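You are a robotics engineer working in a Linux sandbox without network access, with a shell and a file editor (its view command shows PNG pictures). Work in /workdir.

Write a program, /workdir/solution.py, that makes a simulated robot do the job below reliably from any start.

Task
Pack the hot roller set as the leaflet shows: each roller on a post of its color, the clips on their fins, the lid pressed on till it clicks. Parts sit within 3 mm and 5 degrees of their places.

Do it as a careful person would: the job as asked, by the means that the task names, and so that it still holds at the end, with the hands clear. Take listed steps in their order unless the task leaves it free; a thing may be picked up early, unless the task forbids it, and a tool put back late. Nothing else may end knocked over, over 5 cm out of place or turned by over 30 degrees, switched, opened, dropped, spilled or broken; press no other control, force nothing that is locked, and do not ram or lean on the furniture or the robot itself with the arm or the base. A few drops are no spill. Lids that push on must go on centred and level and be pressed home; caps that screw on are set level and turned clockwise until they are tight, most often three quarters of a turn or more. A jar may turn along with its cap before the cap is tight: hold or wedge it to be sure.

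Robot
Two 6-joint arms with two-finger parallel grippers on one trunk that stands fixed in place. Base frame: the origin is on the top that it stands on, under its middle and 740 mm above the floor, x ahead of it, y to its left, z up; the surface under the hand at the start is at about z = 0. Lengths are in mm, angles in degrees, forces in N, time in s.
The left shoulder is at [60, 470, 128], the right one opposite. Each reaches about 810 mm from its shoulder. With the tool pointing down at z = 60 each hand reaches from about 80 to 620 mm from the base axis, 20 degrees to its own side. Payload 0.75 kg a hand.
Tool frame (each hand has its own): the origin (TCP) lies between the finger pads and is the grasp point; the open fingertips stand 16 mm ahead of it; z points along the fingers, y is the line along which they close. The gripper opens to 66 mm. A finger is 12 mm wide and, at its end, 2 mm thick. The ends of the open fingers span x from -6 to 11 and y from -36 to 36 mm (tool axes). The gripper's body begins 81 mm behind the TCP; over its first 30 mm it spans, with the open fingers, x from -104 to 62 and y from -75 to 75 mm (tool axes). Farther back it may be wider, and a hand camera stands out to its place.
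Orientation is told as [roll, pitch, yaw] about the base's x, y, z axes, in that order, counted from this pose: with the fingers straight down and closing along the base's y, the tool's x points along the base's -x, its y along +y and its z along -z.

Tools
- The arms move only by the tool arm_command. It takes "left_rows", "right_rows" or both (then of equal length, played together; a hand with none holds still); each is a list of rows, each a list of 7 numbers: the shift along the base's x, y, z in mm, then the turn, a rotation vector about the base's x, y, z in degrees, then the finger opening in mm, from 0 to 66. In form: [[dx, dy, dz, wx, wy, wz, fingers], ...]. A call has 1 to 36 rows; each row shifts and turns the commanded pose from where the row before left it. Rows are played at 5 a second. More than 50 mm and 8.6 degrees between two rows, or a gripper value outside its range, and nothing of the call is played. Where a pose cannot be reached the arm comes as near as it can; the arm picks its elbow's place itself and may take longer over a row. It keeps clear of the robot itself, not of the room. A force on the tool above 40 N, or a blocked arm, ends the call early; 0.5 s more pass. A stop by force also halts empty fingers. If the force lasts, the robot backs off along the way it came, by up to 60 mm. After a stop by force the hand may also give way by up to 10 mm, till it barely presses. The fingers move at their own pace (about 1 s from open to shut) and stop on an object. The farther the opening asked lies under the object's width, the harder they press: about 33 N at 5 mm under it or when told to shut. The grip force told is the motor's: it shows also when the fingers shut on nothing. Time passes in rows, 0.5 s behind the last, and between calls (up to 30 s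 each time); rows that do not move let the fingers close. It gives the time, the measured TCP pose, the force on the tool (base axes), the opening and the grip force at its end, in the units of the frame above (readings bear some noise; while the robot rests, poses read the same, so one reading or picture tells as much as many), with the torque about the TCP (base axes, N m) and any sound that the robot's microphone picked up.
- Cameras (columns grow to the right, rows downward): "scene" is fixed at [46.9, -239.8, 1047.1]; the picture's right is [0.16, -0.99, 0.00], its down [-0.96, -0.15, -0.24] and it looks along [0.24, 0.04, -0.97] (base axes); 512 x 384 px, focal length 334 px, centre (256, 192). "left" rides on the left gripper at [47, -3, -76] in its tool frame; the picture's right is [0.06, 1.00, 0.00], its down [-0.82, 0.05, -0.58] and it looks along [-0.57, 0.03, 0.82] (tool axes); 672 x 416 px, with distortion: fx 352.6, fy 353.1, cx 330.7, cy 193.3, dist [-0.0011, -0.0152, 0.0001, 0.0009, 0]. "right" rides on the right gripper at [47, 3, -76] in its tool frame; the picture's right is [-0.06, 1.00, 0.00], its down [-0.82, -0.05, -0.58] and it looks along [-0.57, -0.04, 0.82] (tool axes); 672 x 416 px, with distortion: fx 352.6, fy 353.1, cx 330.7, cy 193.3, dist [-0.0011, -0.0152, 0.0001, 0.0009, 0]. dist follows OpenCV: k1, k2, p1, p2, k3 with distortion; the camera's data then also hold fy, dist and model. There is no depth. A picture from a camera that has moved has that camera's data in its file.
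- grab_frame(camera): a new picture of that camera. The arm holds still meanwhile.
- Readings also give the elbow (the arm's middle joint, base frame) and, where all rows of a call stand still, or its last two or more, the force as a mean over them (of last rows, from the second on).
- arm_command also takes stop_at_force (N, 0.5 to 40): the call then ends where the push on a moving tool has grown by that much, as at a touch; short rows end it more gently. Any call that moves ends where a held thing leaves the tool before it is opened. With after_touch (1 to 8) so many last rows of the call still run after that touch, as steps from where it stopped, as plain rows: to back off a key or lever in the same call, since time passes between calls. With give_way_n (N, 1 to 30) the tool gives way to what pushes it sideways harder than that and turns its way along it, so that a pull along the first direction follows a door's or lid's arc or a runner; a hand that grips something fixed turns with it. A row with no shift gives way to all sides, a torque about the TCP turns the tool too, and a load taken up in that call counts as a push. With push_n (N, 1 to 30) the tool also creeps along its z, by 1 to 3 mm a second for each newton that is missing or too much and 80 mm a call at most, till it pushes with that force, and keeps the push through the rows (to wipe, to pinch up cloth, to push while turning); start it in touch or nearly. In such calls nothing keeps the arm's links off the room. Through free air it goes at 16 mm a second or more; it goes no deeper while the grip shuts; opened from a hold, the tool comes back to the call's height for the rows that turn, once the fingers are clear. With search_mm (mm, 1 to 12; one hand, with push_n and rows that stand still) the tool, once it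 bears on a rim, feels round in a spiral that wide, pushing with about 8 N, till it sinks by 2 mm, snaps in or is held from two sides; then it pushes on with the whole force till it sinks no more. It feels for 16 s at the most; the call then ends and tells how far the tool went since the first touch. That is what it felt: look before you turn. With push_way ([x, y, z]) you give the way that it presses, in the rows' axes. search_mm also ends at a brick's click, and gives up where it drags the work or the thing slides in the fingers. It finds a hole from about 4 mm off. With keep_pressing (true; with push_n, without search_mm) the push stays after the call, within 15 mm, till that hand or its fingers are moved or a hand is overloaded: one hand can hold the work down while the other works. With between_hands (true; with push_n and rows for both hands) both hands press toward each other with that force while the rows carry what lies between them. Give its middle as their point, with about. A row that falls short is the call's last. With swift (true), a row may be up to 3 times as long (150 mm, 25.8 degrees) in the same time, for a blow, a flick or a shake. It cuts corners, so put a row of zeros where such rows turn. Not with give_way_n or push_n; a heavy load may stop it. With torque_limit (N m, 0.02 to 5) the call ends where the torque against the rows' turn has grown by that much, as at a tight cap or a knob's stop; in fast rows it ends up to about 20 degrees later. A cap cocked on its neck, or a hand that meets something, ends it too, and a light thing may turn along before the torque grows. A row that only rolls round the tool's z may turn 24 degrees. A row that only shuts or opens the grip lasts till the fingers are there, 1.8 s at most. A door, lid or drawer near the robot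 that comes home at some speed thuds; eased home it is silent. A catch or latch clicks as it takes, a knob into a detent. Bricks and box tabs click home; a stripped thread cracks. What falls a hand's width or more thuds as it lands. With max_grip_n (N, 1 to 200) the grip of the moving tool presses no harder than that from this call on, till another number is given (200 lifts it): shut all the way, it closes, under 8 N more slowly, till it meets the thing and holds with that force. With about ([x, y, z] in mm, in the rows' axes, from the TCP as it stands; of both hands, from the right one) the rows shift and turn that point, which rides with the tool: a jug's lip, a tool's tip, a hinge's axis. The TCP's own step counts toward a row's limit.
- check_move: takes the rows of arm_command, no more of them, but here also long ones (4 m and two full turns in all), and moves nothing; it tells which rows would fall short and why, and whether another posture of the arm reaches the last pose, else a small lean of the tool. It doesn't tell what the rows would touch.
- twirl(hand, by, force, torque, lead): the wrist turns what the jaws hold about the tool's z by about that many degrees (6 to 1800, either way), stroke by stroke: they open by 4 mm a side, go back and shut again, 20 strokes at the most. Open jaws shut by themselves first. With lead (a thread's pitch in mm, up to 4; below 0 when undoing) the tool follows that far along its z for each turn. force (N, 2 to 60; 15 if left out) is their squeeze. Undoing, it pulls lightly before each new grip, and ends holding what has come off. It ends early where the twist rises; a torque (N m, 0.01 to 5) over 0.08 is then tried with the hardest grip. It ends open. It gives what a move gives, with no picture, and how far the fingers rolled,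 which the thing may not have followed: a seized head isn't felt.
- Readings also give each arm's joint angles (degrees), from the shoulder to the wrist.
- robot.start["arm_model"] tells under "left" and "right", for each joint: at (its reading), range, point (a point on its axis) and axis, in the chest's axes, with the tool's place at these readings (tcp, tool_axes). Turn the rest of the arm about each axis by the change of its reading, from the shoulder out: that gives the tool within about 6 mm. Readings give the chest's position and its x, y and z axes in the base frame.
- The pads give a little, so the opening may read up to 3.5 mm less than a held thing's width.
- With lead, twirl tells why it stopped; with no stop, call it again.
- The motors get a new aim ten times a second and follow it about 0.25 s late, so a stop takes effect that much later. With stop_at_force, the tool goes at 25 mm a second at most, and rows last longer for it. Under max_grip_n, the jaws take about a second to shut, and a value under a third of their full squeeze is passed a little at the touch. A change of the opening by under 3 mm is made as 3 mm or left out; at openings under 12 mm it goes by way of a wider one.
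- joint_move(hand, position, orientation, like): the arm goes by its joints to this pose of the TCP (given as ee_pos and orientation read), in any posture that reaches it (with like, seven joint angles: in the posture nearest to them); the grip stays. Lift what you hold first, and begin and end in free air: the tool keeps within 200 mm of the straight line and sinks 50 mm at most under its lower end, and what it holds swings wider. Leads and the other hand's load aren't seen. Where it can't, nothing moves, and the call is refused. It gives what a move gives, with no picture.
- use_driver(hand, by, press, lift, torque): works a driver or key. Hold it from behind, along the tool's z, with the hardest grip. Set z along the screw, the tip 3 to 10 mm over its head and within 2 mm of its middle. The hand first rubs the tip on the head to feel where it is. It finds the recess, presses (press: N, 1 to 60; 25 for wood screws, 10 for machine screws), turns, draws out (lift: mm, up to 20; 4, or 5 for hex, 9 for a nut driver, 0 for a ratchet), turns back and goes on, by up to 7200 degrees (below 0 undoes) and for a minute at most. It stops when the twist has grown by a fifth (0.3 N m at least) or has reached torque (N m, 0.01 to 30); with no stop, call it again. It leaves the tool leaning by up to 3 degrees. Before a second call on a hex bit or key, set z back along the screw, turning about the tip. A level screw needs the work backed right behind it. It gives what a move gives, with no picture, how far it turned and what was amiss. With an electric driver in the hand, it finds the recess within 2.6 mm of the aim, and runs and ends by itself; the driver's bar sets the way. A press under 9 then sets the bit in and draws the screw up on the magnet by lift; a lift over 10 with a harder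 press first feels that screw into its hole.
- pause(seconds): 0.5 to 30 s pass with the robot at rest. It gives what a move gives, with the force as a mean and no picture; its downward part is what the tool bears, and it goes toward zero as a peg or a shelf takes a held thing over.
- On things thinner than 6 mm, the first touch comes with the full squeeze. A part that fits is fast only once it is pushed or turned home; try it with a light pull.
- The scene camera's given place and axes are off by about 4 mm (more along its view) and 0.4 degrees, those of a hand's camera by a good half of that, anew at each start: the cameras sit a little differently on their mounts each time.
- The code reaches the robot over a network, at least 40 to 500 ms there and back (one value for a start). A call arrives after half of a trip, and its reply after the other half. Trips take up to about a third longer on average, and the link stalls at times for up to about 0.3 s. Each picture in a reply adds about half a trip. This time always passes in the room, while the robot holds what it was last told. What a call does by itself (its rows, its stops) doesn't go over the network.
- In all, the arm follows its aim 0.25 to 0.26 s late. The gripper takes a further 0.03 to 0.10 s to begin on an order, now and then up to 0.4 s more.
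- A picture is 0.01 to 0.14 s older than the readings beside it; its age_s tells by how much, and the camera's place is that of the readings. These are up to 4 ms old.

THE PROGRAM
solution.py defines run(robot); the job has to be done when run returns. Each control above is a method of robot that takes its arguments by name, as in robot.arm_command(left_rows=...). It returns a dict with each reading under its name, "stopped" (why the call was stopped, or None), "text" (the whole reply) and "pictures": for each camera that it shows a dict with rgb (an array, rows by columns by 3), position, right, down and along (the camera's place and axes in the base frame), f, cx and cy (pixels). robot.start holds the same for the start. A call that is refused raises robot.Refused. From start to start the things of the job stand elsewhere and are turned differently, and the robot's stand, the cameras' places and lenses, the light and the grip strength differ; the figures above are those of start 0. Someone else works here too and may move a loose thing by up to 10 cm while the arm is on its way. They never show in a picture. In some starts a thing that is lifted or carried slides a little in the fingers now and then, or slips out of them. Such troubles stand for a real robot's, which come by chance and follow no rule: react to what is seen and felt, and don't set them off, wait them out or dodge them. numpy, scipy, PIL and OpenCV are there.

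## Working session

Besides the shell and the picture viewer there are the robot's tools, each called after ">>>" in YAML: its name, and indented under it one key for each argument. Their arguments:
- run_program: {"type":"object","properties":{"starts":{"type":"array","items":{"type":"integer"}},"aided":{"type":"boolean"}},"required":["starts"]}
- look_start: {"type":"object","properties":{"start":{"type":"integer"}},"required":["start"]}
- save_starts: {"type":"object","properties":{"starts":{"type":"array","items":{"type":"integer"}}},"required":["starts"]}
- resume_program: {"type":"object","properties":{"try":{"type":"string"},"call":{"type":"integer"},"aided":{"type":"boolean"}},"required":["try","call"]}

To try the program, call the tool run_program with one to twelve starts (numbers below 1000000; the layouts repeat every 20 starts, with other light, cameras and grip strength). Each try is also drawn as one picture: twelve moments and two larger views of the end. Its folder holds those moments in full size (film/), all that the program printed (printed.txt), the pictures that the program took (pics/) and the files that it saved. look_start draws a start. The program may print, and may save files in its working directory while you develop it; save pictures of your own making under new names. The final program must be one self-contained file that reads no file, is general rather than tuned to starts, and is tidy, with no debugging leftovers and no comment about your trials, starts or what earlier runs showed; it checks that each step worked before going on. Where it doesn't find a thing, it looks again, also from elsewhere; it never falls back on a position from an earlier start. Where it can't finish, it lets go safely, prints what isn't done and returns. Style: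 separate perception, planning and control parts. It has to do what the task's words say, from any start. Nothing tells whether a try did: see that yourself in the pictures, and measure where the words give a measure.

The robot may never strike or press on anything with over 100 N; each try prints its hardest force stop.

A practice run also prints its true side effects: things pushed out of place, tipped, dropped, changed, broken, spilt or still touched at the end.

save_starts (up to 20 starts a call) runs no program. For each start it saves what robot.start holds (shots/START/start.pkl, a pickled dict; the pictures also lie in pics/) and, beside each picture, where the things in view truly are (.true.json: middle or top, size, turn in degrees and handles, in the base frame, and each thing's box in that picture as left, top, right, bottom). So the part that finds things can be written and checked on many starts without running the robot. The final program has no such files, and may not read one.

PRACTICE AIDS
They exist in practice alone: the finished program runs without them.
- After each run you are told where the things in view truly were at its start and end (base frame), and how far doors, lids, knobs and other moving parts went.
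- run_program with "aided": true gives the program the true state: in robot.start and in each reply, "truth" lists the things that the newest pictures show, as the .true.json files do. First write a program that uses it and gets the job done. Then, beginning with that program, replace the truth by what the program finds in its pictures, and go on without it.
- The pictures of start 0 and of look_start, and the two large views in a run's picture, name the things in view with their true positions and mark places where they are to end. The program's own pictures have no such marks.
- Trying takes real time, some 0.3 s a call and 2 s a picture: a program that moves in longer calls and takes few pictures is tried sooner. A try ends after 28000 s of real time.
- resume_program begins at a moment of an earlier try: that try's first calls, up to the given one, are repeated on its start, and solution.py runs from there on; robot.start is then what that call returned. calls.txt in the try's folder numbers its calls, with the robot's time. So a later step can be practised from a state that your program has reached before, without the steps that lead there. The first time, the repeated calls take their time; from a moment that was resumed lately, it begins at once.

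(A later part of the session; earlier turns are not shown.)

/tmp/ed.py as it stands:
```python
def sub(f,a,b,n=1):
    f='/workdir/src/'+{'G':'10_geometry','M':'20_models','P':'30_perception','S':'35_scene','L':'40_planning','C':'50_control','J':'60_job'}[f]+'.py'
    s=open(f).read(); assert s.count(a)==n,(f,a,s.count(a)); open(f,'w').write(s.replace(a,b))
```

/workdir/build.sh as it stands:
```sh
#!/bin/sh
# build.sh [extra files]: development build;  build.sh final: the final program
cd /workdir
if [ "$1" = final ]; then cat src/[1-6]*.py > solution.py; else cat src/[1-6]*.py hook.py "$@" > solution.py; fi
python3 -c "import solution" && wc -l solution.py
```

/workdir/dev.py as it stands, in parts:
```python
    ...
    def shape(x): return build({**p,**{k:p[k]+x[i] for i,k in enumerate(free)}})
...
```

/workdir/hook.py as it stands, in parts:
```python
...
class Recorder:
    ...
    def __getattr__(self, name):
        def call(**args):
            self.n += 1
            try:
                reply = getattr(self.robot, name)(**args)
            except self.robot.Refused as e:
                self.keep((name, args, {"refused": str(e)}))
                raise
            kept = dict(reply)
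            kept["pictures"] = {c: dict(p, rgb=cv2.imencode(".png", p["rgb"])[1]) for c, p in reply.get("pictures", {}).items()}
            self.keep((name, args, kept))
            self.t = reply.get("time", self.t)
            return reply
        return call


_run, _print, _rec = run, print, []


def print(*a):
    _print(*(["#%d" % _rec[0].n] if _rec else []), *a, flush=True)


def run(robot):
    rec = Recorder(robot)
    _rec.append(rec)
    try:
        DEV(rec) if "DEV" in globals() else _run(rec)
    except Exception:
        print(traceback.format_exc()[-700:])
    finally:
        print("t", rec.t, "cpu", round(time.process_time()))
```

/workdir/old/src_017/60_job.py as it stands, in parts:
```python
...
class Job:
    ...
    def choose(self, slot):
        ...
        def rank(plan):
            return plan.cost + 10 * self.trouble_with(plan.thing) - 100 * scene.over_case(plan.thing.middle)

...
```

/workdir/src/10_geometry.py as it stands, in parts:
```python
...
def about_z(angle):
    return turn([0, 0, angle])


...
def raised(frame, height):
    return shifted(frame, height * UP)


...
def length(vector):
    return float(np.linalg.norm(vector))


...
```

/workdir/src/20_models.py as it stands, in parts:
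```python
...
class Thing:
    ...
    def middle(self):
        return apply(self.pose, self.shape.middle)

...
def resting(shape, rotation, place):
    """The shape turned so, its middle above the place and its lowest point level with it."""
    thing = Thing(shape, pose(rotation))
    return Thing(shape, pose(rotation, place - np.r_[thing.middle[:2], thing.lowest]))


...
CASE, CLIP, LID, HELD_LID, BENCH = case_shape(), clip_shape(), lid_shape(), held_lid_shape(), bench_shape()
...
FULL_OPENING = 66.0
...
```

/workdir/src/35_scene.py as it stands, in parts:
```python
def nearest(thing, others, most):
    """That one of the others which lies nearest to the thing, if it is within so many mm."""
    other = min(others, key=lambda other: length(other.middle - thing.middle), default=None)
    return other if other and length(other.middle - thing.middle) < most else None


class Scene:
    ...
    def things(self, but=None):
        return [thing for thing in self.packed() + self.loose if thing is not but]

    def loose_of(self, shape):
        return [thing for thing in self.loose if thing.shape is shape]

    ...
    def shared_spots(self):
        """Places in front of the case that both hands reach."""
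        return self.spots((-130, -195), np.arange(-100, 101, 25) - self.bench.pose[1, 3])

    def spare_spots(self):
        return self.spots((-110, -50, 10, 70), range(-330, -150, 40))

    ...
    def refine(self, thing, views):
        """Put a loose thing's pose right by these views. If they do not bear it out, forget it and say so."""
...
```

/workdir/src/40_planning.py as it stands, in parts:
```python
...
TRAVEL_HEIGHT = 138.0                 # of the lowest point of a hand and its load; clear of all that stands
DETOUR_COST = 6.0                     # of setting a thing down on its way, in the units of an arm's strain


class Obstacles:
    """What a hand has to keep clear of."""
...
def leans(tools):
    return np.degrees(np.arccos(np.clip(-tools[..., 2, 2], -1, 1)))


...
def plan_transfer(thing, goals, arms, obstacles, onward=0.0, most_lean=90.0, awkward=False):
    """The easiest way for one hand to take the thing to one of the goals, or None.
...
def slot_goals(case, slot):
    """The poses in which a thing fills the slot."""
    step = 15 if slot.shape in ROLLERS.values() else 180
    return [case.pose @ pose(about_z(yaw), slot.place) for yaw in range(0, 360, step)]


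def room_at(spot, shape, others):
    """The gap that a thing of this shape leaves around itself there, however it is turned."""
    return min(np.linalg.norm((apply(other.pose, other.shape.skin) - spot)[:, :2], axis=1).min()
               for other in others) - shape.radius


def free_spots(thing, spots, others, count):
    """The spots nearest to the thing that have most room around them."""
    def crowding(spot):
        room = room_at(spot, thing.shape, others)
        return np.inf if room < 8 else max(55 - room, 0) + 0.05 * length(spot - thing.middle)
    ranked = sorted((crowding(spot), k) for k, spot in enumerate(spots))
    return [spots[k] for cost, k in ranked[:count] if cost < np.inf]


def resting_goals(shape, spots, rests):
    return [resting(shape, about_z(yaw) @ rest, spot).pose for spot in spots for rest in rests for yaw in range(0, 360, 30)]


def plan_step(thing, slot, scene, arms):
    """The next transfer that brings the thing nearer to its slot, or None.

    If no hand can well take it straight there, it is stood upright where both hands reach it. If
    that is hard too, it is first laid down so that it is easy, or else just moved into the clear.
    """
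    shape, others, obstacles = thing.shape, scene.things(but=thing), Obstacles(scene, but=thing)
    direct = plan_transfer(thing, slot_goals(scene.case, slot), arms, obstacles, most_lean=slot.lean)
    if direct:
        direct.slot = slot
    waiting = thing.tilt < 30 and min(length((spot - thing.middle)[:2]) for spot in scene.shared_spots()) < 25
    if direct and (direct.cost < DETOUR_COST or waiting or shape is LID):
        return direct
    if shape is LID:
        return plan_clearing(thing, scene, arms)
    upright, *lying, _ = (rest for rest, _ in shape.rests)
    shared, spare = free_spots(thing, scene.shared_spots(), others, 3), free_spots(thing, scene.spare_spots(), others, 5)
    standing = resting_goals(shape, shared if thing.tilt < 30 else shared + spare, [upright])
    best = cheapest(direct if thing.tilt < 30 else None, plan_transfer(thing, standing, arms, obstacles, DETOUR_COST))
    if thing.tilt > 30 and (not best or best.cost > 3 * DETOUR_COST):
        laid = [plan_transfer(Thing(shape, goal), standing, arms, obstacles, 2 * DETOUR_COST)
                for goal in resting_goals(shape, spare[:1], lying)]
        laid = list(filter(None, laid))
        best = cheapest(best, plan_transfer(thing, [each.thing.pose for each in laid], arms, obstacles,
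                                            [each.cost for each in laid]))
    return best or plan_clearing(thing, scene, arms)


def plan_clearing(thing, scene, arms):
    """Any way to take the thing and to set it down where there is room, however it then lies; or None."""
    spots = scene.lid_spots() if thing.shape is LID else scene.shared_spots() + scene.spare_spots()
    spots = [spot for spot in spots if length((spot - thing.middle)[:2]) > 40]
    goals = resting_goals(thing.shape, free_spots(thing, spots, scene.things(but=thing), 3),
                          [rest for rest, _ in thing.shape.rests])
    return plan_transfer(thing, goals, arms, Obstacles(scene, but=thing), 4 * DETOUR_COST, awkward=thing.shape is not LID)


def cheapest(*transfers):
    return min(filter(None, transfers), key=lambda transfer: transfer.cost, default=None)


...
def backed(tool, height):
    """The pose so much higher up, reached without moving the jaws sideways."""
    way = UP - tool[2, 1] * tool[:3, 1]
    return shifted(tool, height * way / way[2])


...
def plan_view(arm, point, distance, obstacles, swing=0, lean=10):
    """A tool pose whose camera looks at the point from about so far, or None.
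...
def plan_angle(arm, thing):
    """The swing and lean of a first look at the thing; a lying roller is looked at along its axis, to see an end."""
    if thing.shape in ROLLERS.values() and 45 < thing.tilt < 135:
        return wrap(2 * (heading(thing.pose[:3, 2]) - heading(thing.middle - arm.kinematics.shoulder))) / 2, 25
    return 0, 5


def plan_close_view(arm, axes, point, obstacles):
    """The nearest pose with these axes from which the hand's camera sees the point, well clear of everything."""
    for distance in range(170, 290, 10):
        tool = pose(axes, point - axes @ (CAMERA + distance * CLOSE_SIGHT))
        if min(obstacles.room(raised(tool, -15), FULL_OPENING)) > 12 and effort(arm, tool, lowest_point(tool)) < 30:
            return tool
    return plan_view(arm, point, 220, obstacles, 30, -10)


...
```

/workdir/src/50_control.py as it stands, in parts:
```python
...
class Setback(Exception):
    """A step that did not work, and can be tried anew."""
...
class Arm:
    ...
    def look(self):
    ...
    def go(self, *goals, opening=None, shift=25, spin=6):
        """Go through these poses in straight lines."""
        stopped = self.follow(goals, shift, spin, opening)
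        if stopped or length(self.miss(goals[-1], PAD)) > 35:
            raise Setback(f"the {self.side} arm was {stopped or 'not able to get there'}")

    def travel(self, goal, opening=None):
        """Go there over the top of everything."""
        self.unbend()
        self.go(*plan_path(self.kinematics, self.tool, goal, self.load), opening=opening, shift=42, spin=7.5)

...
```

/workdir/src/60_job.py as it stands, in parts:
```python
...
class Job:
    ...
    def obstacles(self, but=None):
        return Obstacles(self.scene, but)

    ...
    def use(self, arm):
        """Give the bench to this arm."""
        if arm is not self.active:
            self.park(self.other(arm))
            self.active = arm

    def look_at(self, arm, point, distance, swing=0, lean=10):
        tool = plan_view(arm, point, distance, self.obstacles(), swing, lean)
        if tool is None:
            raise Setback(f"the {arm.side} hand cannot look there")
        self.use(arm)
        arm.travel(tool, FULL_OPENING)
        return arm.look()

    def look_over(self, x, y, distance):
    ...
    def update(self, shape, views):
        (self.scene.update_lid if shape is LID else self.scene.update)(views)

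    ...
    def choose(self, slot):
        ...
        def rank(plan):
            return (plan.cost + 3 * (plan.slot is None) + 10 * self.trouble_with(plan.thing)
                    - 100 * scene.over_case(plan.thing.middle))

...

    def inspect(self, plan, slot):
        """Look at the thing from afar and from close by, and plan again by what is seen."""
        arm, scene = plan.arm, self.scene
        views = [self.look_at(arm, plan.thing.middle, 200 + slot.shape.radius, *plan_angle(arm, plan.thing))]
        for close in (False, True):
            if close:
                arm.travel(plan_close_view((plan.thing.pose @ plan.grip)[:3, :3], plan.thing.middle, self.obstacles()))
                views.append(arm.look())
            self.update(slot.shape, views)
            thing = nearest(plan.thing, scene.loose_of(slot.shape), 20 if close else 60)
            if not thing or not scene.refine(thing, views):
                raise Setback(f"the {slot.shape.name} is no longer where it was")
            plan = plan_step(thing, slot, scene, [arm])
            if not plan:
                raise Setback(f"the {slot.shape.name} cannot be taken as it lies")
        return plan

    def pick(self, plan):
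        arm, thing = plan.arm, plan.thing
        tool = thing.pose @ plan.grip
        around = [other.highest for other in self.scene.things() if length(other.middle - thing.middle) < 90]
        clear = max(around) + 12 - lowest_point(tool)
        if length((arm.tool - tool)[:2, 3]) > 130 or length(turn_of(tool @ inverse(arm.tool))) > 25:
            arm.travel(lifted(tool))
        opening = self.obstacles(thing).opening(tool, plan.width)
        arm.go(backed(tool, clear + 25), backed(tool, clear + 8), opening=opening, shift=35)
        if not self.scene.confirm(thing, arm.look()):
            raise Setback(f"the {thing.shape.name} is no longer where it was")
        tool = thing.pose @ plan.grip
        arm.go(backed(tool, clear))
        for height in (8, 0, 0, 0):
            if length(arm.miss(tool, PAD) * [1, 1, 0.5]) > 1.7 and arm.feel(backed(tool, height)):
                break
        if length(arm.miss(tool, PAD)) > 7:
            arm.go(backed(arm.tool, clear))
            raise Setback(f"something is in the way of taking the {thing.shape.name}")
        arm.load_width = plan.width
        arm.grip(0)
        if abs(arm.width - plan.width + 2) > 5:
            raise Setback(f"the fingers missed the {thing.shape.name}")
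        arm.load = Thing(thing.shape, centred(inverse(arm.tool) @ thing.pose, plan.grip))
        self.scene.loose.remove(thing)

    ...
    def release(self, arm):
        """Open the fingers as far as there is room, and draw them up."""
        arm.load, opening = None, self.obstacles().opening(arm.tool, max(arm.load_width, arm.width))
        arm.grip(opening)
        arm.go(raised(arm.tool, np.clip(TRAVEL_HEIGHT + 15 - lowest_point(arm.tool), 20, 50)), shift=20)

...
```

```bash
cd /workdir && ls runs | tr '\n' ' '; echo; cat /tmp/ed.py; cat /tmp/q8.py; cat /tmp/r1.sh; cat /tmp/pl.py; cat dev.py; df -h /workdir | tail -1
```

```text
002_start1 003_start0 004_start0 005_start3 005_start5 006_start0 006_start5 007_start1 007_start2 007_start5 008_start1 008_start5 009_start101 009_start102 009_start105 009_start108 010_start101 010_start102 010_start103 010_start104 011_start101 011_start104 011_start106 011_start107 012_start120 012_start121 012_start122 012_start123 012_start124 012_start125 012_start126 012_start127 012_start128 012_start129 012_start130 012_start131 014_start121 014_start125 014_start130 014_start132 014_start133 014_start134 014_start135 014_start136 014_start137 014_start138 014_start139 014_start140 016_start3 017_start0 018_start141 018_start142 018_start143 018_start144 018_start145 018_start146 018_start147 018_start148 018_start149 018_start150 018_start152 018_start160 
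def sub(f,a,b,n=1):
    f='/workdir/src/'+{'G':'10_geometry','M':'20_models','P':'30_perception','S':'35_scene','L':'40_planning','C':'50_control','J':'60_job'}[f]+'.py'
    s=open(f).read(); assert s.count(a)==n,(f,a,s.count(a)); open(f,'w').write(s.replace(a,b))
exec(open('/workdir/light.py').read())
import time
def chain_(t,sc,job,slot):
    o=[]; t0=time.time(); sc.loose=[x for x in sc.loose if x is not t]+[t]
    for _ in range(5):
        p=plan_step(t,slot,sc,job.arms)
        if not p: o.append('NONE'); break
        ob=Obstacles(sc,t); pk=t.pose@p.grip
        o.append(f"{p.arm.side[0]}{p.cost:.0f} lean {leans(pk):.0f}>{leans(p.goal@p.grip):.0f} room {np.round(ob.room(pk,p.width))} "+('SLOT' if p.slot else f"to {p.goal[:2,3].round()} t{Thing(t.shape,p.goal).tilt:.0f} |"))
        sc.loose.remove(t)
        if p.slot: break
        t=Thing(t.shape,p.goal); sc.loose.append(t)
    if t in sc.loose: sc.loose.remove(t)
    return ' '.join(o)+f' ({time.time()-t0:.0f}s)'
if __name__=='__main__':
  for spec in sys.argv[1:]:
    n,filled,*sets=spec.split(':'); l=Light('018_start'+n)
    for ks in sets:
        sc=l.scene(eval(filled)); sc.update([l.view(int(k)) for k in ks.split(',')])
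        for t in list(sc.loose):
            if t.tilt>25 or sc.over_case(t.middle): print(n,t.shape.name,t.middle.round(),round(t.tilt),round(heading(t.pose[:3,2])),':',chain_(t,sc,l.job,[s for s in SLOTS if s.shape is t.shape][-1]),flush=True)
R=$(ls /tmp/d_01[24]_*.pkl | sed 's/.*d_//; s/.pkl//' | grep -v "130\|014_start12"); python3 /tmp/r1.py $(echo $R | cut -d' ' -f1-9) > /tmp/o1 2>&1 & python3 /tmp/r1.py $(echo $R | cut -d' ' -f10-) > /tmp/o2 2>&1; wait; cat /tmp/o1 /tmp/o2 | sed 's/  */ /g; s/ roller//g; s/\. / /g; s/\.\]/]/g; s/ vis [0-9.]*//g'
exec(open('/workdir/dev.py').read())
import time
class R: pass
Y0={**{n:-30 for n in(0,1,3,6,7,9,15,18)},12:-80,**{n:20 for n in(5,10,13,16,19)},**{n:70 for n in(2,4,11,14,17)},8:120}
for n in map(int,sys.argv[1:]):
    r=R(); r.start=pickle.load(open(f'/workdir/shots/{n}/start.pkl','rb')); job=Job(r)
    sc=job.scene=Scene(job.shoulders,pose(place=[358,Y0[n],51.4])); sc.loose=truth_things(n); out=[]; t0=time.time()
    for slot in SLOTS+[LID_SLOT]:
        o=''
        for _ in range(4):
            p=cheapest(*(plan_step(t,slot,sc,job.arms) for t in sc.loose_of(slot.shape)))
            if not p: o+='NONE'; break
            q=p.arm.kinematics.joints(p.arm.kinematics.drawn_in(lifted(p.goal@p.grip,Thing(p.thing.shape,inverse(p.grip)))))
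            o+=f"{p.arm.side[0]}{p.cost:.0f}/{leans(p.goal@p.grip):.0f}/{q[2]:.0f} "; sc.loose.remove(p.thing)
            if p.slot: sc.filled.append(slot); break
            sc.loose.append(Thing(p.thing.shape,p.goal))
        out.append(o.strip())
    print(n,Y0[n],' | '.join(out),round(time.time()-t0))
import glob,pickle,sys
for _f in sorted(glob.glob('/workdir/src/[1-6]*.py')): exec(compile(open(_f).read(),_f,'exec'))
sys.path.insert(0,'/workdir')
from plot import *
np.set_printoptions(precision=2,suppress=True,linewidth=200)
def read_pose_of(r,h): return pose(Rotation.from_euler('xyz',r[h+'_orientation'],degrees=True).as_matrix()@POINTING_DOWN,r[h+'_ee_pos'])
def overlay(view,things,others=(),zoom=1,col=(255,255,0),im=None):
    im=cv2.resize(view.rgb.clip(0,255).astype(np.uint8),None,fx=zoom,fy=zoom,interpolation=cv2.INTER_CUBIC) if im is None else im
    for t in things:
        P,n,so=outline(view,t,3/zoom); uv=view.project(P); k=view.shows(uv,0)
        if not k.any(): continue
        met,_=trace(view,(uv-.7*n)[k],list(things)+list(others))
        for u in uv[k][met==so[k]]: cv2.circle(im,tuple(np.round((u+.5)*zoom-.5).astype(int)),0,col,-1)
    return im
def old_run(run):
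    """calibrated views of an exploration run"""
    log=pickle.load(open(f'/workdir/runs/{run}/log.pkl','rb')); st=log[0][1]
    cal={h:Calibration(Kinematics(st['arm_model'][h],st['chest position'])) for h in('left','right')}
    V=[]
    for tag,h,T,r,g in log[1:]:
        if g is None: continue
        c=list(g['pictures'])[0]; v=View(g['pictures'][c]); v.tag=tag; v.hand=c; v.r=r
        Tt=read_pose_of(r,c); v.q=cal[c].kinematics.joints(Tt); v.mount=inverse(Tt)@v.camera; v.cal=cal[c]
        v.hidden=grown(paint(v,[Thing(fingers_shape(round(r[c+'_width'])),Tt)]),6); V.append(v)
    S=[];case=None
    for v in V:
        if v.tag!='cal': continue
        if case is None: case,sc=search_case(v); print('search',case[:3,3],heading(case[:3,0]),sc)
        c=Thing(CASE,case); c.pose=align_colours(v,[c])@c.pose
        f=fit_outlines([v],[c],[],[4,4,4,20,20,20],reaches=(10,8,6,4,3,2,2)); c.pose=f.motion@c.pose
        S.append(sighting(v.cal,v.q,v.mount,v,c.pose,f)); print(f.edges,round(f.share,2),end=' | ')
    case,mis=calibrate(S,case); print('\ncase',case[:3,3],heading(case[:3,0]),mis)
    for v in V: v.camera=v.cal.camera(v.q,v.mount)
    return V,Thing(CASE,case),st,cal
import json
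def truth_things(n):
    out=[]
    seen=set()
    for f in sorted(glob.glob(f'/workdir/shots/{n%20}/pics/*.true.json')):
        for t in json.load(open(f))['things']:
            k=(t['name'],tuple(t['centre']))
            if k in seen: continue
            seen.add(k); c=np.array(t['centre'],float)
            sh={'large hot roller':ROLLERS['teal'],'medium hot roller':ROLLERS['purple'],'small hot roller':ROLLERS['pink'],'roller clip':CLIP,'roller case lid':LID}.get(t['name'])
            if sh is None: continue
            th=Thing(sh,pose(about_z(t['yaw']+90),c-sh.middle)); th.t=t; out.append(th)
    return out
def crop(view,thing,things,size=260,others=(),draw=True):
    uv=view.project(apply(thing.pose,thing.shape.points)); c=(uv.min(0)+uv.max(0))/2; half=(uv.max(0)-uv.min(0)).max()*.65+4; z=size/2/half
    M=np.array([[z,0,size/2-z*c[0]],[0,z,size/2-z*c[1]]]); im=cv2.warpAffine(view.rgb,M,(size,size),flags=cv2.INTER_CUBIC).clip(0,255); im=(255*(im/255)**.75).astype(np.uint8)
    for t in (things if draw else []):
        P,n,so=outline(view,t,5/z); u=view.project(P); k=view.shows(u,0)
        if not k.any(): continue
        met,_=trace(view,(u-.7*n)[k],list(things)+list(others))
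        for p in u[k][met==so[k]]: cv2.circle(im,tuple(np.round(p*z+M[:,2]).astype(int)),0,(255,255,0),-1)
    return np.ascontiguousarray(im[::-1,::-1,::-1])
def hull_dist(px,corners):
    h=cv2.convexHull(corners.astype(np.float32))[:,0].astype(float); s=np.roll(h,-1,0)-h; L=np.linalg.norm(s,axis=1); k=L>1e-4; n=s[k,::-1]*[1,-1]/L[k,None]
    return ((px[:,None]-h[k])*n).sum(2).max(1)
def fit_shape(views,build,p,free,T0,others=(),reaches=(4,3,3,2,2),cam=.4,prior=3.):
    """fit shape parameters, pose (x y z yaw) and small camera shifts"""
    x=np.zeros(len(free)+4+2*len(views)); p0=dict(p); C0=[v.camera.copy() for v in views]
    def mk(x):
        q=dict(p0); q.update({k:p0[k]+x[i] for i,k in enumerate(free)}); n=len(free)
        for j,v in enumerate(views): v.camera=C0[j]@pose(place=[*x[n+4+2*j:n+6+2*j],0])
        return q,Thing(build(q),pose(about_z(x[n+3])@T0[:3,:3],T0[:3,3]+x[n:n+3]))
    for R in reaches:
        q,t=mk(x); obs=[]
        for v in views:
            P,n,off=find_edges(v,[t],list(others),R); k=~np.isnan(off); P,n,off=P[k],n[k],off[k]; uv=v.project(P)
            met,_=trace(v,uv-.7*n,[t]); obs.append([(uv+n*off[:,None])[met==s] for s in t.shape.solids])
        def res(x):
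            q,t=mk(x); r=[hull_dist(o,v.project(apply(t.pose,s.points))) for v,ob in zip(views,obs) for s,o in zip(t.shape.solids,ob) if len(o)]
            return np.r_[np.concatenate(r),x[:len(free)]/prior,x[len(free)+4:]/cam]
        def jac(x):
            r=res(x); return np.column_stack([(res(x+.05*e)-r)/.05 for e in np.eye(len(x))])
        s=least_squares(res,x,jac,loss='cauchy',f_scale=.6,max_nfev=4); x=s.x
    q,t=mk(x); print({k:round(float(q[k]),1) for k in free},'pose',t.pose[:3,3],round(heading(t.pose[:3,0]),1),'n',len(s.fun),'med',np.median(abs(s.fun)).round(2))
    return q,t
def mkview(d):
    v=View(dict(rgb=np.zeros((8,8,3),np.uint8),f=1,cx=0,cy=0,right=[1,0,0],down=[0,1,0],along=[0,0,1],position=[0,0,0]))
    v.rgb=d['rgb'].astype(np.float32); v.size=np.array(v.rgb.shape[1::-1]); v.matrix=d['matrix']; v.distortion=d['distortion']; v.camera=d['camera'].copy()
    v.hidden=np.zeros(v.rgb.shape[:2],bool); v.glare=v.rgb.max(2)>235; v.tints=v.measure_tints(); v.colours={n:t>1 for n,t in v.tints.items()}; v.tool=d['tool']; v.width=d['width']; v.k=d['k']; v.side=d['side']; return v
def shape_named(n): return {s.name:s for s in [*PARTS,CASE,LID]}.get(n)
def load_dump(run):
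    V,L,case=pickle.load(open(f'/tmp/d_{run}.pkl','rb')); C={}
    def view(k):
        if k not in C: C[k]=mkview(V[k]); C[k].hidden=V[k]['hidden'].copy(); C[k].where=V[k]['where']
        return C[k]
    for l in L: l['O']=[Thing(shape_named(n),p) for n,p in l['others'] if n!='base']
    return view,L,case,V
def joint_fit(samples,build,p,free,reaches=(4,3,2),prior=1.,sig=None):
    """samples: (views, pose, others, spread6); shared shape parameters, a pose step for each"""
    n=len(free); x=np.zeros(n); Y=np.zeros((len(samples),6))
    def shape(x): return build({**p,**{k:p[k]+x[i] for i,k in enumerate(free)}})
    def placed(sh,s,y): return Thing(sh,nudged(s[1],y,apply(s[1],sh.middle)))
    for R in reaches:
        sh=shape(x); OB=[]
        for s,y in zip(samples,Y):
            t=placed(sh,s,y); ob=[]
            for v in s[0]:
                P,nn,off=find_edges(v,[t],list(s[2]),R); k=~np.isnan(off); P,nn,off=P[k],nn[k],off[k]; uv=v.project(P)
                met=trace(v,uv-.7*nn,[t])[0] if k.any() else np.zeros(0,object); ob.append([(uv+nn*off[:,None])[met==so] for so in sh.solids])
            OB.append(ob)
        def res(sh,i,y):
            t=placed(sh,samples[i],y); return np.concatenate([np.zeros(0)]+[hull_dist(o,v.project(apply(t.pose,so.points))) for v,ob in zip(samples[i][0],OB[i]) for so,o in zip(sh.solids,ob) if len(o)])
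        for it in range(2):
            sh=shape(x); shs=[shape(x+.05*e) for e in np.eye(n)]; H=np.eye(n)/prior**2; g=-x/prior**2; back=[]; E=[]
            for i,s in enumerate(samples):
                r=res(sh,i,Y[i]); A=np.column_stack([(res(z,i,Y[i])-r)/.05 for z in shs]); B=np.column_stack([(res(sh,i,Y[i]+.05*e)-r)/.05 for e in np.eye(6)])
                w=.1/(1+(r/.7)**2); Pm=np.diag(1/np.array(s[3],float)**2); D=np.linalg.inv(B.T@(B*w[:,None])+Pm); C=A.T@(B*w[:,None]); gb=-B.T@(w*r)-Pm@Y[i]
                H=H+A.T@(A*w[:,None])-C@D@C.T; g=g-A.T@(w*r)-C@D@gb; back.append((D,C,gb)); E.append(abs(r))
            dx=np.linalg.solve(H,g); x=x+dx
            for i,(D,C,gb) in enumerate(back): Y[i]+=D@(gb-C.T@dx)
    q={**p,**{k:round(float(p[k]+x[i]),2) for i,k in enumerate(free)}}; print(q,'sd',np.sqrt(np.diag(np.linalg.inv(H))),'med',np.median(np.concatenate(E)).round(2),len(samples))
    return q,[placed(shape(x),s,y) for s,y in zip(samples,Y)],Y

def load_log(run):
    f=open(f'/workdir/runs/{run}/log.pkl','rb'); first=pickle.load(f); log=[]
    if isinstance(first,tuple): return first
    while True:
        try: log.append(pickle.load(f))
        except Exception: return first,log
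def raw_views(run):
    """views of a dumped try, made anew from its raw pictures with the present white balance"""
    V,L,case=pickle.load(open(f'/tmp/d_{run}.pkl','rb')); st,log=load_log(run); B={'left':np.ones(3),'right':np.ones(3)}; C={}
    def view(k,cache=True):
        if k in C: return C[k]
        n,a,r=log[k-1]; p=dict(r['pictures'][a['camera']]); p['rgb']=cv2.imdecode(p['rgb'],1); v=View(p,B[a['camera']]); v.camera=V[k]['camera'].copy(); v.hidden=V[k]['hidden']; v.where=V[k]['where']; v.k=k; v.tool=V[k]['tool']; v.width=V[k]['width']; v.side=a['camera']
        if cache: C[k]=v
        return v
    for l in L:
        if l['name']=='case' and l['where'].endswith('calibrate') and l['share']>.6:
            s=V[l['k']]['side']; B[s]=B[s]*white_balance(view(l['k'],False),Thing(CASE,l['after']))
    SN,cal=pickle.load(open(f'/tmp/s_{run}.pkl','rb'))
    def scene(k):
        s=[s for s in SN if s['k']<=k] or SN[:1]; s=s[-1]; sc=Scene([np.array([60,470,128.]),np.array([60,-470,128.])],s['bench']+np.diag([0,0,0,0])); sc.case.pose=s['case'].copy()
        sc.loose=[Thing(shape_named(n),p.copy()) for n,p in s['loose']]; sc.filled=[x for x in SLOTS+[LID_SLOT] if x.name in s['filled']]; return sc
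    return view,scene,V,L
/dev/vda        252G   13G   69G  16% /
```

```bash
cd /workdir && cat > /tmp/e1.py <<'EOF'
exec(open('/tmp/ed.py').read())
a=open('/workdir/src/60_job.py').read()
i=a.index('    def inspect(self, plan, slot):'); j=a.index('    def pick(self, plan):')
a=a[:i]+'''    def replan(self, plan, slot, views, reach, arms):
        """Plan anew by these views of the thing, which may lie so far from where it was thought to be."""
        scene, name = self.scene, slot.shape.name
        self.update(slot.shape, views)
        thing = nearest(plan.thing, scene.loose_of(slot.shape), reach)
        if not thing or not scene.refine(thing, views):
            raise Setback(f"the {name} is no longer where it was")
        plan = plan_step(thing, slot, scene, arms)
        if not plan:
            raise Setback(f"the {name} cannot be taken as it lies")
        return plan

    def inspect(self, plan, slot):
        """Look at the thing from afar and from close by, and plan again by what is seen."""
        far = self.look_at(plan.arm, plan.thing.middle, 200 + slot.shape.radius, *plan_angle(plan.arm, plan.thing))
        plan = self.replan(plan, slot, [far], 60, self.arms)
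        close = self.look_from(plan.arm, plan_close_view(plan, self.obstacles()))
        return self.replan(plan, slot, [far, close], 20, [plan.arm])

'''+a[j:]
open('/workdir/src/60_job.py','w').write(a)
sub('J','''    def look_at(self, arm, point, distance, swing=0, lean=10):
        tool = plan_view(arm, point, distance, self.obstacles(), swing, lean)
        if tool is None:
            raise Setback(f"the {arm.side} hand cannot look there")
        self.use(arm)
        arm.travel(tool, FULL_OPENING)
        return arm.look()
''','''    def look_from(self, arm, tool):
        if tool is None:
            raise Setback(f"the {arm.side} hand cannot look there")
        self.use(arm)
        arm.travel(tool, FULL_OPENING)
        return arm.look()

    def look_at(self, arm, point, distance, swing=0, lean=10):
        return self.look_from(arm, plan_view(arm, point, distance, self.obstacles(), swing, lean))
''')
sub('L','''def plan_close_view(arm, axes, point, obstacles):
    """The nearest pose with these axes from which the hand's camera sees the point, well clear of everything."""
''','''def plan_close_view(plan, obstacles):
    """The nearest pose from which the hand, turned as it will take the thing, sees it, well clear of everything."""
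    arm, axes, point = plan.arm, (plan.thing.pose @ plan.grip)[:3, :3], plan.thing.middle
''')
sub('J','arm.go(raised(arm.tool, np.clip(TRAVEL_HEIGHT + 15','arm.go(backed(arm.tool, np.clip(TRAVEL_HEIGHT + 15')
EOF
python3 /tmp/e1.py && grep -n "def backed" -A5 src/40_planning.py
```

```text
196:def backed(tool, height):
197-    """The pose so much higher up, reached without moving the jaws sideways."""
198-    way = UP - tool[2, 1] * tool[:3, 1]
199-    return shifted(tool, height * way / way[2])
200-
201-
```

```bash
cd /workdir && cat > /tmp/e2.py <<'EOF'
exec(open('/tmp/ed.py').read())
sub('L','''def free_spots(thing, spots, others, count):
    """The spots nearest to the thing that have most room around them."""
    def crowding(spot):
        room = room_at(spot, thing.shape, others)
        return np.inf if room < 8 else max(55 - room, 0) + 0.05 * length(spot - thing.middle)
''','''def free_spots(thing, spots, others, count, least=0):
    """The spots nearest to the thing, but at least so far from it, that have most room around them."""
    def crowding(spot):
        room, way = room_at(spot, thing.shape, others), length((spot - thing.middle)[:2])
        return np.inf if room < 8 or way < least else max(55 - room, 0) + 0.05 * way
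''')
sub('L','''    shared, spare = free_spots(thing, scene.shared_spots(), others, 3), free_spots(thing, scene.spare_spots(), others, 5)
''','''    shared = free_spots(thing, scene.shared_spots(), others, 3, 40 * (thing.tilt < 30))
    spare = free_spots(thing, scene.spare_spots(), others, 5)
''')
sub('L','''    spots = [spot for spot in spots if length((spot - thing.middle)[:2]) > 40]
    goals = resting_goals(thing.shape, free_spots(thing, spots, scene.things(but=thing), 3),
''','''    goals = resting_goals(thing.shape, free_spots(thing, spots, scene.things(but=thing), 3, 40),
''')
h=open('/workdir/hook.py').read()
h=h.replace('''            self.t = reply.get("time", self.t)
''','''            self.t = reply.get("time", self.t)
            if name == "grab_frame" and _job and _job[0].scene:
                j = _job[0]
                pickle.dump(dict(k=self.n, cal={a.side: (a.calibration.values, a.balance) for a in j.arms},
                                 calibrated=bool(j.right.calibration.values.any()), case=j.scene.case.pose,
                                 loose=[(t.shape.name, t.pose, t.studied) for t in j.scene.loose],
                                 hints={s.name: list(v) for s, v in j.scene.hints.items()},
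                                 loads={a.side: a.load and (a.load.shape.name, a.load.pose) for a in j.arms},
                                 filled=[s.name for s in j.scene.filled]), _meta)
                _meta.flush()
''')
h=h.replace('''_run, _print, _rec = run, print, []
''','''_run, _print, _rec, _job, _meta, _trace = run, print, [], [], None, None


def _told(x):
    if isinstance(x, Transfer):
        return f"<{x.arm.side[0]}{x.cost:.0f} {_told(x.thing)} lean {leans(x.thing.pose @ x.grip):.0f}>{leans(x.goal @ x.grip):.0f} w{x.width:.0f} " + ("SLOT>" if x.slot else f"to {_told(Thing(x.thing.shape, x.goal))}>")
    if isinstance(x, Thing):
        return f"{x.shape.name.split()[0]}{x.middle.round().astype(int).tolist()}t{x.tilt:.0f}{'L' * x.studied}".replace(" ", "")
    if isinstance(x, np.ndarray):
        return str((x[:3, 3] if x.shape == (4, 4) else x).round().astype(int).tolist()).replace(" ", "")
    if isinstance(x, (list, tuple)):
        return f"[{len(x)}]" if len(x) > 3 else "[" + ",".join(map(_told, x)) + "]"
    if isinstance(x, float):
        return f"{x:.1f}"
    return getattr(x, "name", None) or getattr(x, "side", None) or ("v" if isinstance(x, View) else str(x))


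def _traced(owner, name):
    inner = getattr(owner, name)

    def outer(me, *a, **k):
        if isinstance(me, Job) and not _job:
            _job.append(me)
        n, out = _rec[0].n, None
        try:
            out = inner(me, *a, **k)
            return out
        except Setback as e:
            out = f"!{e}"
            raise
        finally:
            extra = " | " + " ".join(map(_told, _job[0].scene.loose)) + " h" + str({s.name[:4]: [_told(p) for p in v] for s, v in _job[0].scene.hints.items() if v}) if name in ("update", "survey") and _job[0].scene else ""
            _print(f"{n}-{_rec[0].n} {name}({' '.join(map(_told, a))}) {'' if out is None else _told(out)}{extra}", file=_trace, flush=True)
    setattr(owner, name, outer)
''')
h=h.replace('''    rec = Recorder(robot)
''','''    global _meta, _trace
    _meta, _trace = open("meta.pkl", "wb"), open("trace.txt", "w")
    for name in "survey calibrate choose inspect pick insert seat check set_down find_fallen update refind_case".split():
        _traced(Job, name)
    rec = Recorder(robot)
''')
h=h.replace('''    _print(*(["#%d" % _rec[0].n] if _rec else []), *a, flush=True)
''','''    _print(*(["#%d" % _rec[0].n] if _rec else []), *a, flush=True)
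    if _trace:
        _print("#%d" % _rec[0].n, *a, file=_trace, flush=True)
''')
open('/workdir/hook.py','w').write(h)
EOF
python3 /tmp/e2.py && ./build.sh && (python3 /tmp/pl.py 0 1 2 3 4 5 6 7 8 9 > /tmp/p1 & python3 /tmp/pl.py 10 11 12 13 14 15 16 17 18 19 > /tmp/p2; wait; cat /tmp/p1 /tmp/p2)
```

```text
2143 solution.py
0 -30 r4/35/49 | r2/30/55 | r2/20/52 | r3/30/52 | r2/25/58 | r2/20/63 | r3/25/52 | r2/20/57 | r7/25/55 | r2/0/55 | r3/10/53 | r2/5/62 | l6/40/52 6
1 -30 r4/35/49 | r3/30/55 | r2/25/59 | r3/30/52 | r2/25/58 | r2/15/56 | r3/25/52 | r2/20/57 | r2/10/57 | r2/0/55 | r4/20/62 | l7/5/75 r6/15/74 | l6/40/51 5
2 70 r6/10/61 l1/5/57 | r6/5/55 l2/15/54 | r6/10/61 l3/20/49 | r6/5/55 l1/5/68 | r6/15/67 l2/5/56 | r3/35/54 | r6/5/55 l2/5/75 | r6/35/47 | r4/30/54 | r6/0/77 r6/5/59 r7/30/47 | r14/30/37 | NONE | l2/20/54 13
3 -30 r4/35/49 | r2/30/54 | r2/25/59 | r3/30/52 | r2/25/58 | r2/20/63 | r3/25/52 | r2/20/57 | r2/10/57 | r2/0/55 | r3/10/53 | r2/5/62 | l6/40/51 4
4 70 r6/0/57 l1/10/63 | r6/0/57 l2/15/55 | r6/35/43 | r6/0/57 l1/10/73 | r6/0/57 l2/10/61 | r3/35/54 | l5/35/103 | r5/35/47 | r3/30/54 | r6/0/77 r6/10/65 r6/0/76 l7/30/47 | r13/30/37 | r6/25/51 | l2/20/54 12
5 20 r6/0/72 l2/25/70 | r5/35/46 | r3/30/52 | r6/0/72 l2/25/79 | r3/35/57 | r2/25/55 | r5/35/49 | r3/30/57 | r2/20/55 | r3/15/53 | r5/20/47 | r3/5/54 | l4/30/53 8
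6 -30 r4/35/49 | r2/30/55 | r2/25/59 | r3/30/52 | r3/20/50 | r2/20/63 | r3/25/52 | r2/20/57 | r2/10/57 | r2/0/55 | r3/10/53 | r4/15/56 | l6/40/51 4
7 -30 r4/35/49 | r2/30/55 | r2/25/59 | r3/30/52 | r2/25/58 | r4/20/63 | r3/25/52 | r2/20/57 | r2/10/57 | r2/0/55 | r3/10/53 | r2/0/65 | l6/40/52 4
8 120 l4/35/97 | r7/20/58 l1/5/57 | l10/35/74 | l6/35/104 | r7/20/58 l2/0/64 | r10/25/56 l2/5/58 | r7/20/58 l1/0/81 | r7/20/58 l2/5/69 | r6/35/43 | l3/15/52 | l6/25/52 | NONE | l1/10/56 11
9 -30 r4/35/49 | r3/30/55 | r2/20/52 | r3/30/52 | r2/25/58 | r2/15/56 | r3/25/52 | r2/20/57 | r6/15/56 | r2/0/55 | r3/10/53 | r2/0/65 | l6/40/51 4
10 20 r6/0/65 l1/20/64 | r5/35/46 | r2/30/52 | l5/35/89 | r4/35/57 | r3/25/55 | r5/35/49 | r3/30/57 | r2/20/55 | r3/15/53 | r5/20/47 | r2/5/54 | l4/30/53 6
11 70 r6/0/57 l1/10/63 | r6/0/57 l2/15/54 | r6/35/43 | l5/35/97 | r6/0/57 l2/10/61 | r4/35/54 | l4/30/98 | r6/35/46 | r4/30/54 | r6/0/62 r7/15/56 r8/30/49 | r14/30/37 | l5/20/47 | l2/20/54 11
12 -80 r2/30/57 | r1/20/54 | r1/15/58 | r2/25/60 | r2/20/65 | r2/5/56 | r2/15/53 | r2/10/59 | r2/0/60 | r2/5/64 | r2/0/57 | r2/5/74 | l10/45/42 5
13 20 r6/0/57 l1/15/58 | r5/35/46 | r3/30/52 | r6/0/57 l1/10/62 | r3/35/57 | r2/25/55 | r5/35/49 | r4/30/57 | r2/20/55 | r3/15/52 | r5/20/47 | r2/5/54 | l4/30/53 8
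14 70 r6/0/57 l1/10/63 | r6/10/61 l2/15/55 | r6/35/43 | r6/0/57 l1/10/73 | r6/0/57 l2/10/61 | r3/35/54 | l5/35/103 | r6/35/46 | r4/30/54 | r6/0/62 r6/0/76 r7/15/55 r7/30/47 | r13/30/37 | r5/20/47 | l2/20/54 13
15 -30 r5/35/49 | r2/30/55 | r5/35/71 | r3/30/52 | r2/25/58 | r2/20/63 | r3/25/52 | r2/20/57 | r5/15/63 | r2/0/55 | r3/10/53 | r2/5/62 | l6/40/52 4
16 20 r6/0/57 l1/15/58 | r5/35/46 | r3/30/52 | r6/0/57 l1/10/62 | r3/35/57 | r2/25/55 | r5/35/49 | r3/30/57 | r2/20/55 | r3/15/53 | r5/20/47 | r2/5/54 | l3/30/53 7
17 70 l5/35/90 | r6/15/60 l2/15/55 | r6/35/43 | r6/15/60 l1/0/62 | r6/15/60 l2/5/57 | r4/35/54 | r6/15/60 l2/0/71 | r5/35/47 | r4/35/61 | r6/5/60 r6/5/61 l7/30/47 | r13/30/37 | r5/20/47 | l2/20/54 12
18 -30 r4/35/49 | r2/30/55 | r2/25/59 | r3/30/52 | r2/25/58 | r2/20/63 | r3/25/52 | r2/20/57 | r2/15/63 | r2/0/55 | r3/10/53 | r2/0/65 | l6/40/51 4
19 20 r6/0/72 l2/25/70 | r5/35/46 | r4/30/52 | r6/0/72 l2/25/79 | r4/30/49 | r2/25/56 | r5/35/50 | r3/30/57 | r2/20/56 | r3/15/53 | r5/20/47 | r3/5/54 | l4/30/53 8
```

```bash
cd /workdir && cat /tmp/r1.py; time sh /tmp/r1.sh
```

```text
exec(open('/workdir/dev.py').read())
for run in sys.argv[1:]:
    view,scene,V,L=raw_views(run); n=int(run[-3:]); first=min(l['k'] for l in L if 'confirm' in l['where'])
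    T=[t for t in truth_things(n) if t.shape is not LID]; out=[]; tot=0
    for k in [k for k in V if k<first and 'calibrate' not in V[k]['where'] and 'find_case' not in V[k]['where']]:
        sc=scene(0); sc.loose=[]; v=view(k); sc.update([v])
        for t in T:
            px=v.project(apply(t.pose,t.shape.skin)); vis=(v.shows(px)&(v.ahead(apply(t.pose,t.shape.skin))>20)).mean()
            d=min([length(t.middle-o.middle) for o in sc.loose_of(t.shape)],default=999); tot+=vis>.75
            if d>20 and vis>.75: out.append(f'| {k} miss {t.shape.name} {t.middle.round()} {d:.0f} vis {vis:.2f}')
        for o in sc.loose:
            if min(length(t.middle-o.middle) for t in T if t.shape is o.shape)>20 or o.tilt>25: out.append(f'| {k} extra {o.shape.name} {o.middle.round()} tilt {o.tilt:.0f}')
    print(run,tot,*out,flush=True)
012_start121 28 | 36 extra purple [ 503 -223 23] tilt 88
012_start122 36 | 34 extra clip [ 245 -223 28] tilt 5 | 36 extra clip [ 247 -225 28] tilt 2
012_start123 42
012_start124 35
012_start125 25
012_start126 28
012_start127 31
012_start128 35 | 34 extra clip [ 248 -210 28] tilt 5 | 36 extra clip [ 248 -212 28] tilt 1 | 41 miss teal [ 368 -213 42] 147 | 43 extra clip [ 246 -207 28] tilt 2
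012_start131 34 | 44 miss teal [ 300 -157 41] 38 | 44 extra teal [ 336 -168 43] tilt 1
014_start132 29 | 32 miss pink [ 311 -322 41] 94
014_start133 34
014_start134 33 | 34 extra purple [ 239 -234 42] tilt 0
014_start135 36 | 44 miss teal [ 544 -319 32] 211 | 44 miss pink [ 392 -230 41] 143
014_start136 65 | 30 extra clip [ 208 -155 28] tilt 91
014_start137 33
014_start138 28 | 30 extra clip [ 165 -181 11] tilt 89 | 36 extra clip [ 163 -179 11] tilt 90
014_start139 35 | 36 miss clip [ 146 -187 19] 102
014_start140 30 | 36 extra pink [ 168 -366 11] tilt 88
real	0m59.580s
user	1m45.864s
sys	0m4.401s
```

```bash
cd /workdir && cat > /tmp/e3.py <<'EOF'
exec(open('/tmp/ed.py').read())
a=open('/workdir/src/40_planning.py').read()
i=a.index('def plan_step(thing'); j=a.index('def plan_clearing(')
a=a[:i]+'''def plan_step(thing, slot, scene, arms, taker=None):
    """The next transfer that brings the thing nearer to its slot, by the taker or by any arm; or None.

    If no hand can well take it straight there, it is stood upright where that is easier. If that
    is hard too, it is first laid down so that it is easy, or else just moved into the clear.
    """
    shape, others, obstacles = thing.shape, scene.things(but=thing), Obstacles(scene, but=thing)
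    takers, ends, (upright, period) = [taker] if taker else arms, slot_goals(scene.case, slot), shape.rests[0]

    @lru_cache(maxsize=None)
    def from_standing(spot, yaw):
        rest = plan_transfer(resting(shape, about_z(yaw) @ upright, spot), ends, arms, obstacles, most_lean=slot.lean)
        return DETOUR_COST + (rest.cost if rest else np.inf)

    best = plan_transfer(thing, ends, takers, obstacles, most_lean=slot.lean)
    if best:
        best.slot = slot
    if shape is LID or (best and best.cost < DETOUR_COST + 1):
        return best or plan_clearing(thing, scene, takers)
    shared, spare = free_spots(thing, scene.shared_spots(), others, 3), free_spots(thing, scene.spare_spots(), others, 5)
    spots = shared if thing.tilt < 30 else shared + spare
    standing = resting_goals(shape, spots, [upright])
    onward = np.array([from_standing(tuple(spot), yaw % period) for spot in spots for yaw in RESTING_YAWS])
    best = cheapest(best, plan_transfer(thing, standing, takers, obstacles, onward))
    if thing.tilt > 30 and (not best or best.cost > 5 * DETOUR_COST):
        laid = [plan_transfer(Thing(shape, goal), standing, arms, obstacles, onward + DETOUR_COST)
                for goal in resting_goals(shape, spare[:1], [rest for rest, _ in shape.rests[1:-1]])]
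        laid = list(filter(None, laid))
        best = cheapest(best, plan_transfer(thing, [each.thing.pose for each in laid], takers, obstacles,
                                            [each.cost for each in laid]))
    return best or plan_clearing(thing, scene, takers)


'''+a[j:]
open('/workdir/src/40_planning.py','w').write(a)
sub('L','DETOUR_COST = 6.0                     # of setting a thing down on its way, in the units of an arm\'s strain\n','DETOUR_COST = 4.5                     # of setting a thing down on its way, in the units of an arm\'s strain\nRESTING_YAWS = range(0, 360, 30)\n')
sub('L','for rest in rests for yaw in range(0, 360, 30)]','for rest in rests for yaw in RESTING_YAWS]')
sub('L','4 * DETOUR_COST, awkward','6 * DETOUR_COST, awkward')
sub('J','def replan(self, plan, slot, views, reach, arms):','def replan(self, plan, slot, views, reach, taker=None):')
sub('J','plan = plan_step(thing, slot, scene, arms)','plan = plan_step(thing, slot, scene, self.arms, taker)')
sub('J','[far], 60, self.arms)','[far], 60)')
sub('J','[far, close], 20, [plan.arm])','[far, close], 20, plan.arm)')
sub('J','plan.cost + 3 * (plan.slot is None) + 10','plan.cost + 10')
EOF
python3 /tmp/e3.py && sed -i 's/,12:-80,/,9:-80,12:-80,/' /tmp/pl.py && (python3 /tmp/pl.py 0 2 4 5 8 9 > /tmp/p1 & python3 /tmp/pl.py 10 11 12 14 17 18 > /tmp/p2; wait; cat /tmp/p1 /tmp/p2)
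```

```text
0 -30 r4/35/49 | r2/30/55 | r2/20/52 | r3/30/52 | r2/25/58 | r2/20/63 | r3/25/52 | r2/20/57 | r7/25/55 | r2/0/55 | r3/10/53 | r2/5/62 | l6/40/52 7
2 70 r5/10/61 l1/5/57 | r7/5/55 l2/15/54 | r6/35/43 | r6/5/55 l1/5/68 | r7/15/60 l2/5/56 | r3/35/54 | r6/5/55 l2/5/75 | r6/35/47 | r4/30/54 | l7/30/47 | r14/30/37 | NONE | l2/20/54 31
4 70 r5/5/55 l1/5/57 | r7/0/57 l2/15/55 | r6/35/43 | r6/5/55 l1/5/68 | r6/5/55 l2/5/56 | r3/35/54 | l5/35/103 | r5/35/47 | r3/30/54 | r7/25/43 | l13/30/37 | r5/20/47 | l2/20/54 31
5 20 r5/0/57 l1/15/58 | r5/35/46 | r3/30/52 | r6/0/57 l1/10/62 | r3/35/57 | r2/25/55 | r5/35/49 | r3/30/57 | r2/20/55 | r3/15/53 | r5/20/47 | r3/5/54 | l4/30/53 12
8 120 l4/35/97 | r6/20/58 l1/5/57 | l10/35/74 | l6/35/104 | r7/20/58 l2/0/64 | r10/25/56 l2/5/58 | r7/20/58 l1/0/81 | r7/20/58 l2/5/69 | r6/35/43 | l3/15/52 | l6/25/52 | NONE | l1/10/56 25
9 -80 r2/30/57 | r1/20/54 | r1/15/58 | r2/25/60 | r2/20/65 | r2/5/56 | r2/15/53 | r2/10/59 | r5/15/55 | r2/0/68 | r2/0/57 | r4/5/79 | l10/45/42 5
10 20 r5/0/57 l1/15/58 | r5/35/46 | r2/30/52 | l5/35/89 | r4/35/57 | r3/25/55 | r5/35/49 | r3/30/57 | r2/20/55 | r3/15/53 | r5/20/47 | r2/5/54 | l4/30/53 9
11 70 r5/10/61 l1/5/57 | r7/0/57 l2/15/54 | r6/35/43 | l5/35/97 | r6/5/55 l2/5/56 | r4/35/54 | l4/30/98 | r6/35/46 | r4/30/54 | r8/30/49 | r14/30/37 | r5/20/47 | l2/20/54 30
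12 -80 r2/30/57 | r1/20/54 | r1/15/58 | r2/25/60 | r2/20/65 | r2/5/56 | r2/15/53 | r2/10/59 | r2/0/60 | r2/5/64 | r2/0/57 | r2/5/74 | l10/45/42 4
14 70 r5/10/61 l1/5/57 | r7/10/61 l2/15/55 | r6/35/43 | r6/10/61 l1/5/68 | r7/5/55 l2/5/57 | r3/35/54 | l5/35/103 | r6/35/46 | r4/30/54 | r8/25/43 | l14/35/42 | r5/20/47 | l2/20/54 33
17 70 l5/35/90 | r7/15/60 l2/15/55 | r6/35/43 | r6/15/60 l1/0/62 | r7/15/60 l2/5/57 | r4/35/54 | r6/15/60 l2/0/71 | r5/35/47 | r4/35/61 | l7/30/47 | r14/30/37 | r6/20/47 | l2/20/54 35
18 -30 r4/35/49 | r2/30/55 | r2/25/59 | r3/30/52 | r2/25/58 | r2/20/63 | r3/25/52 | r2/20/57 | r2/15/63 | r2/0/55 | r3/10/53 | r2/0/65 | l6/40/51 3
```

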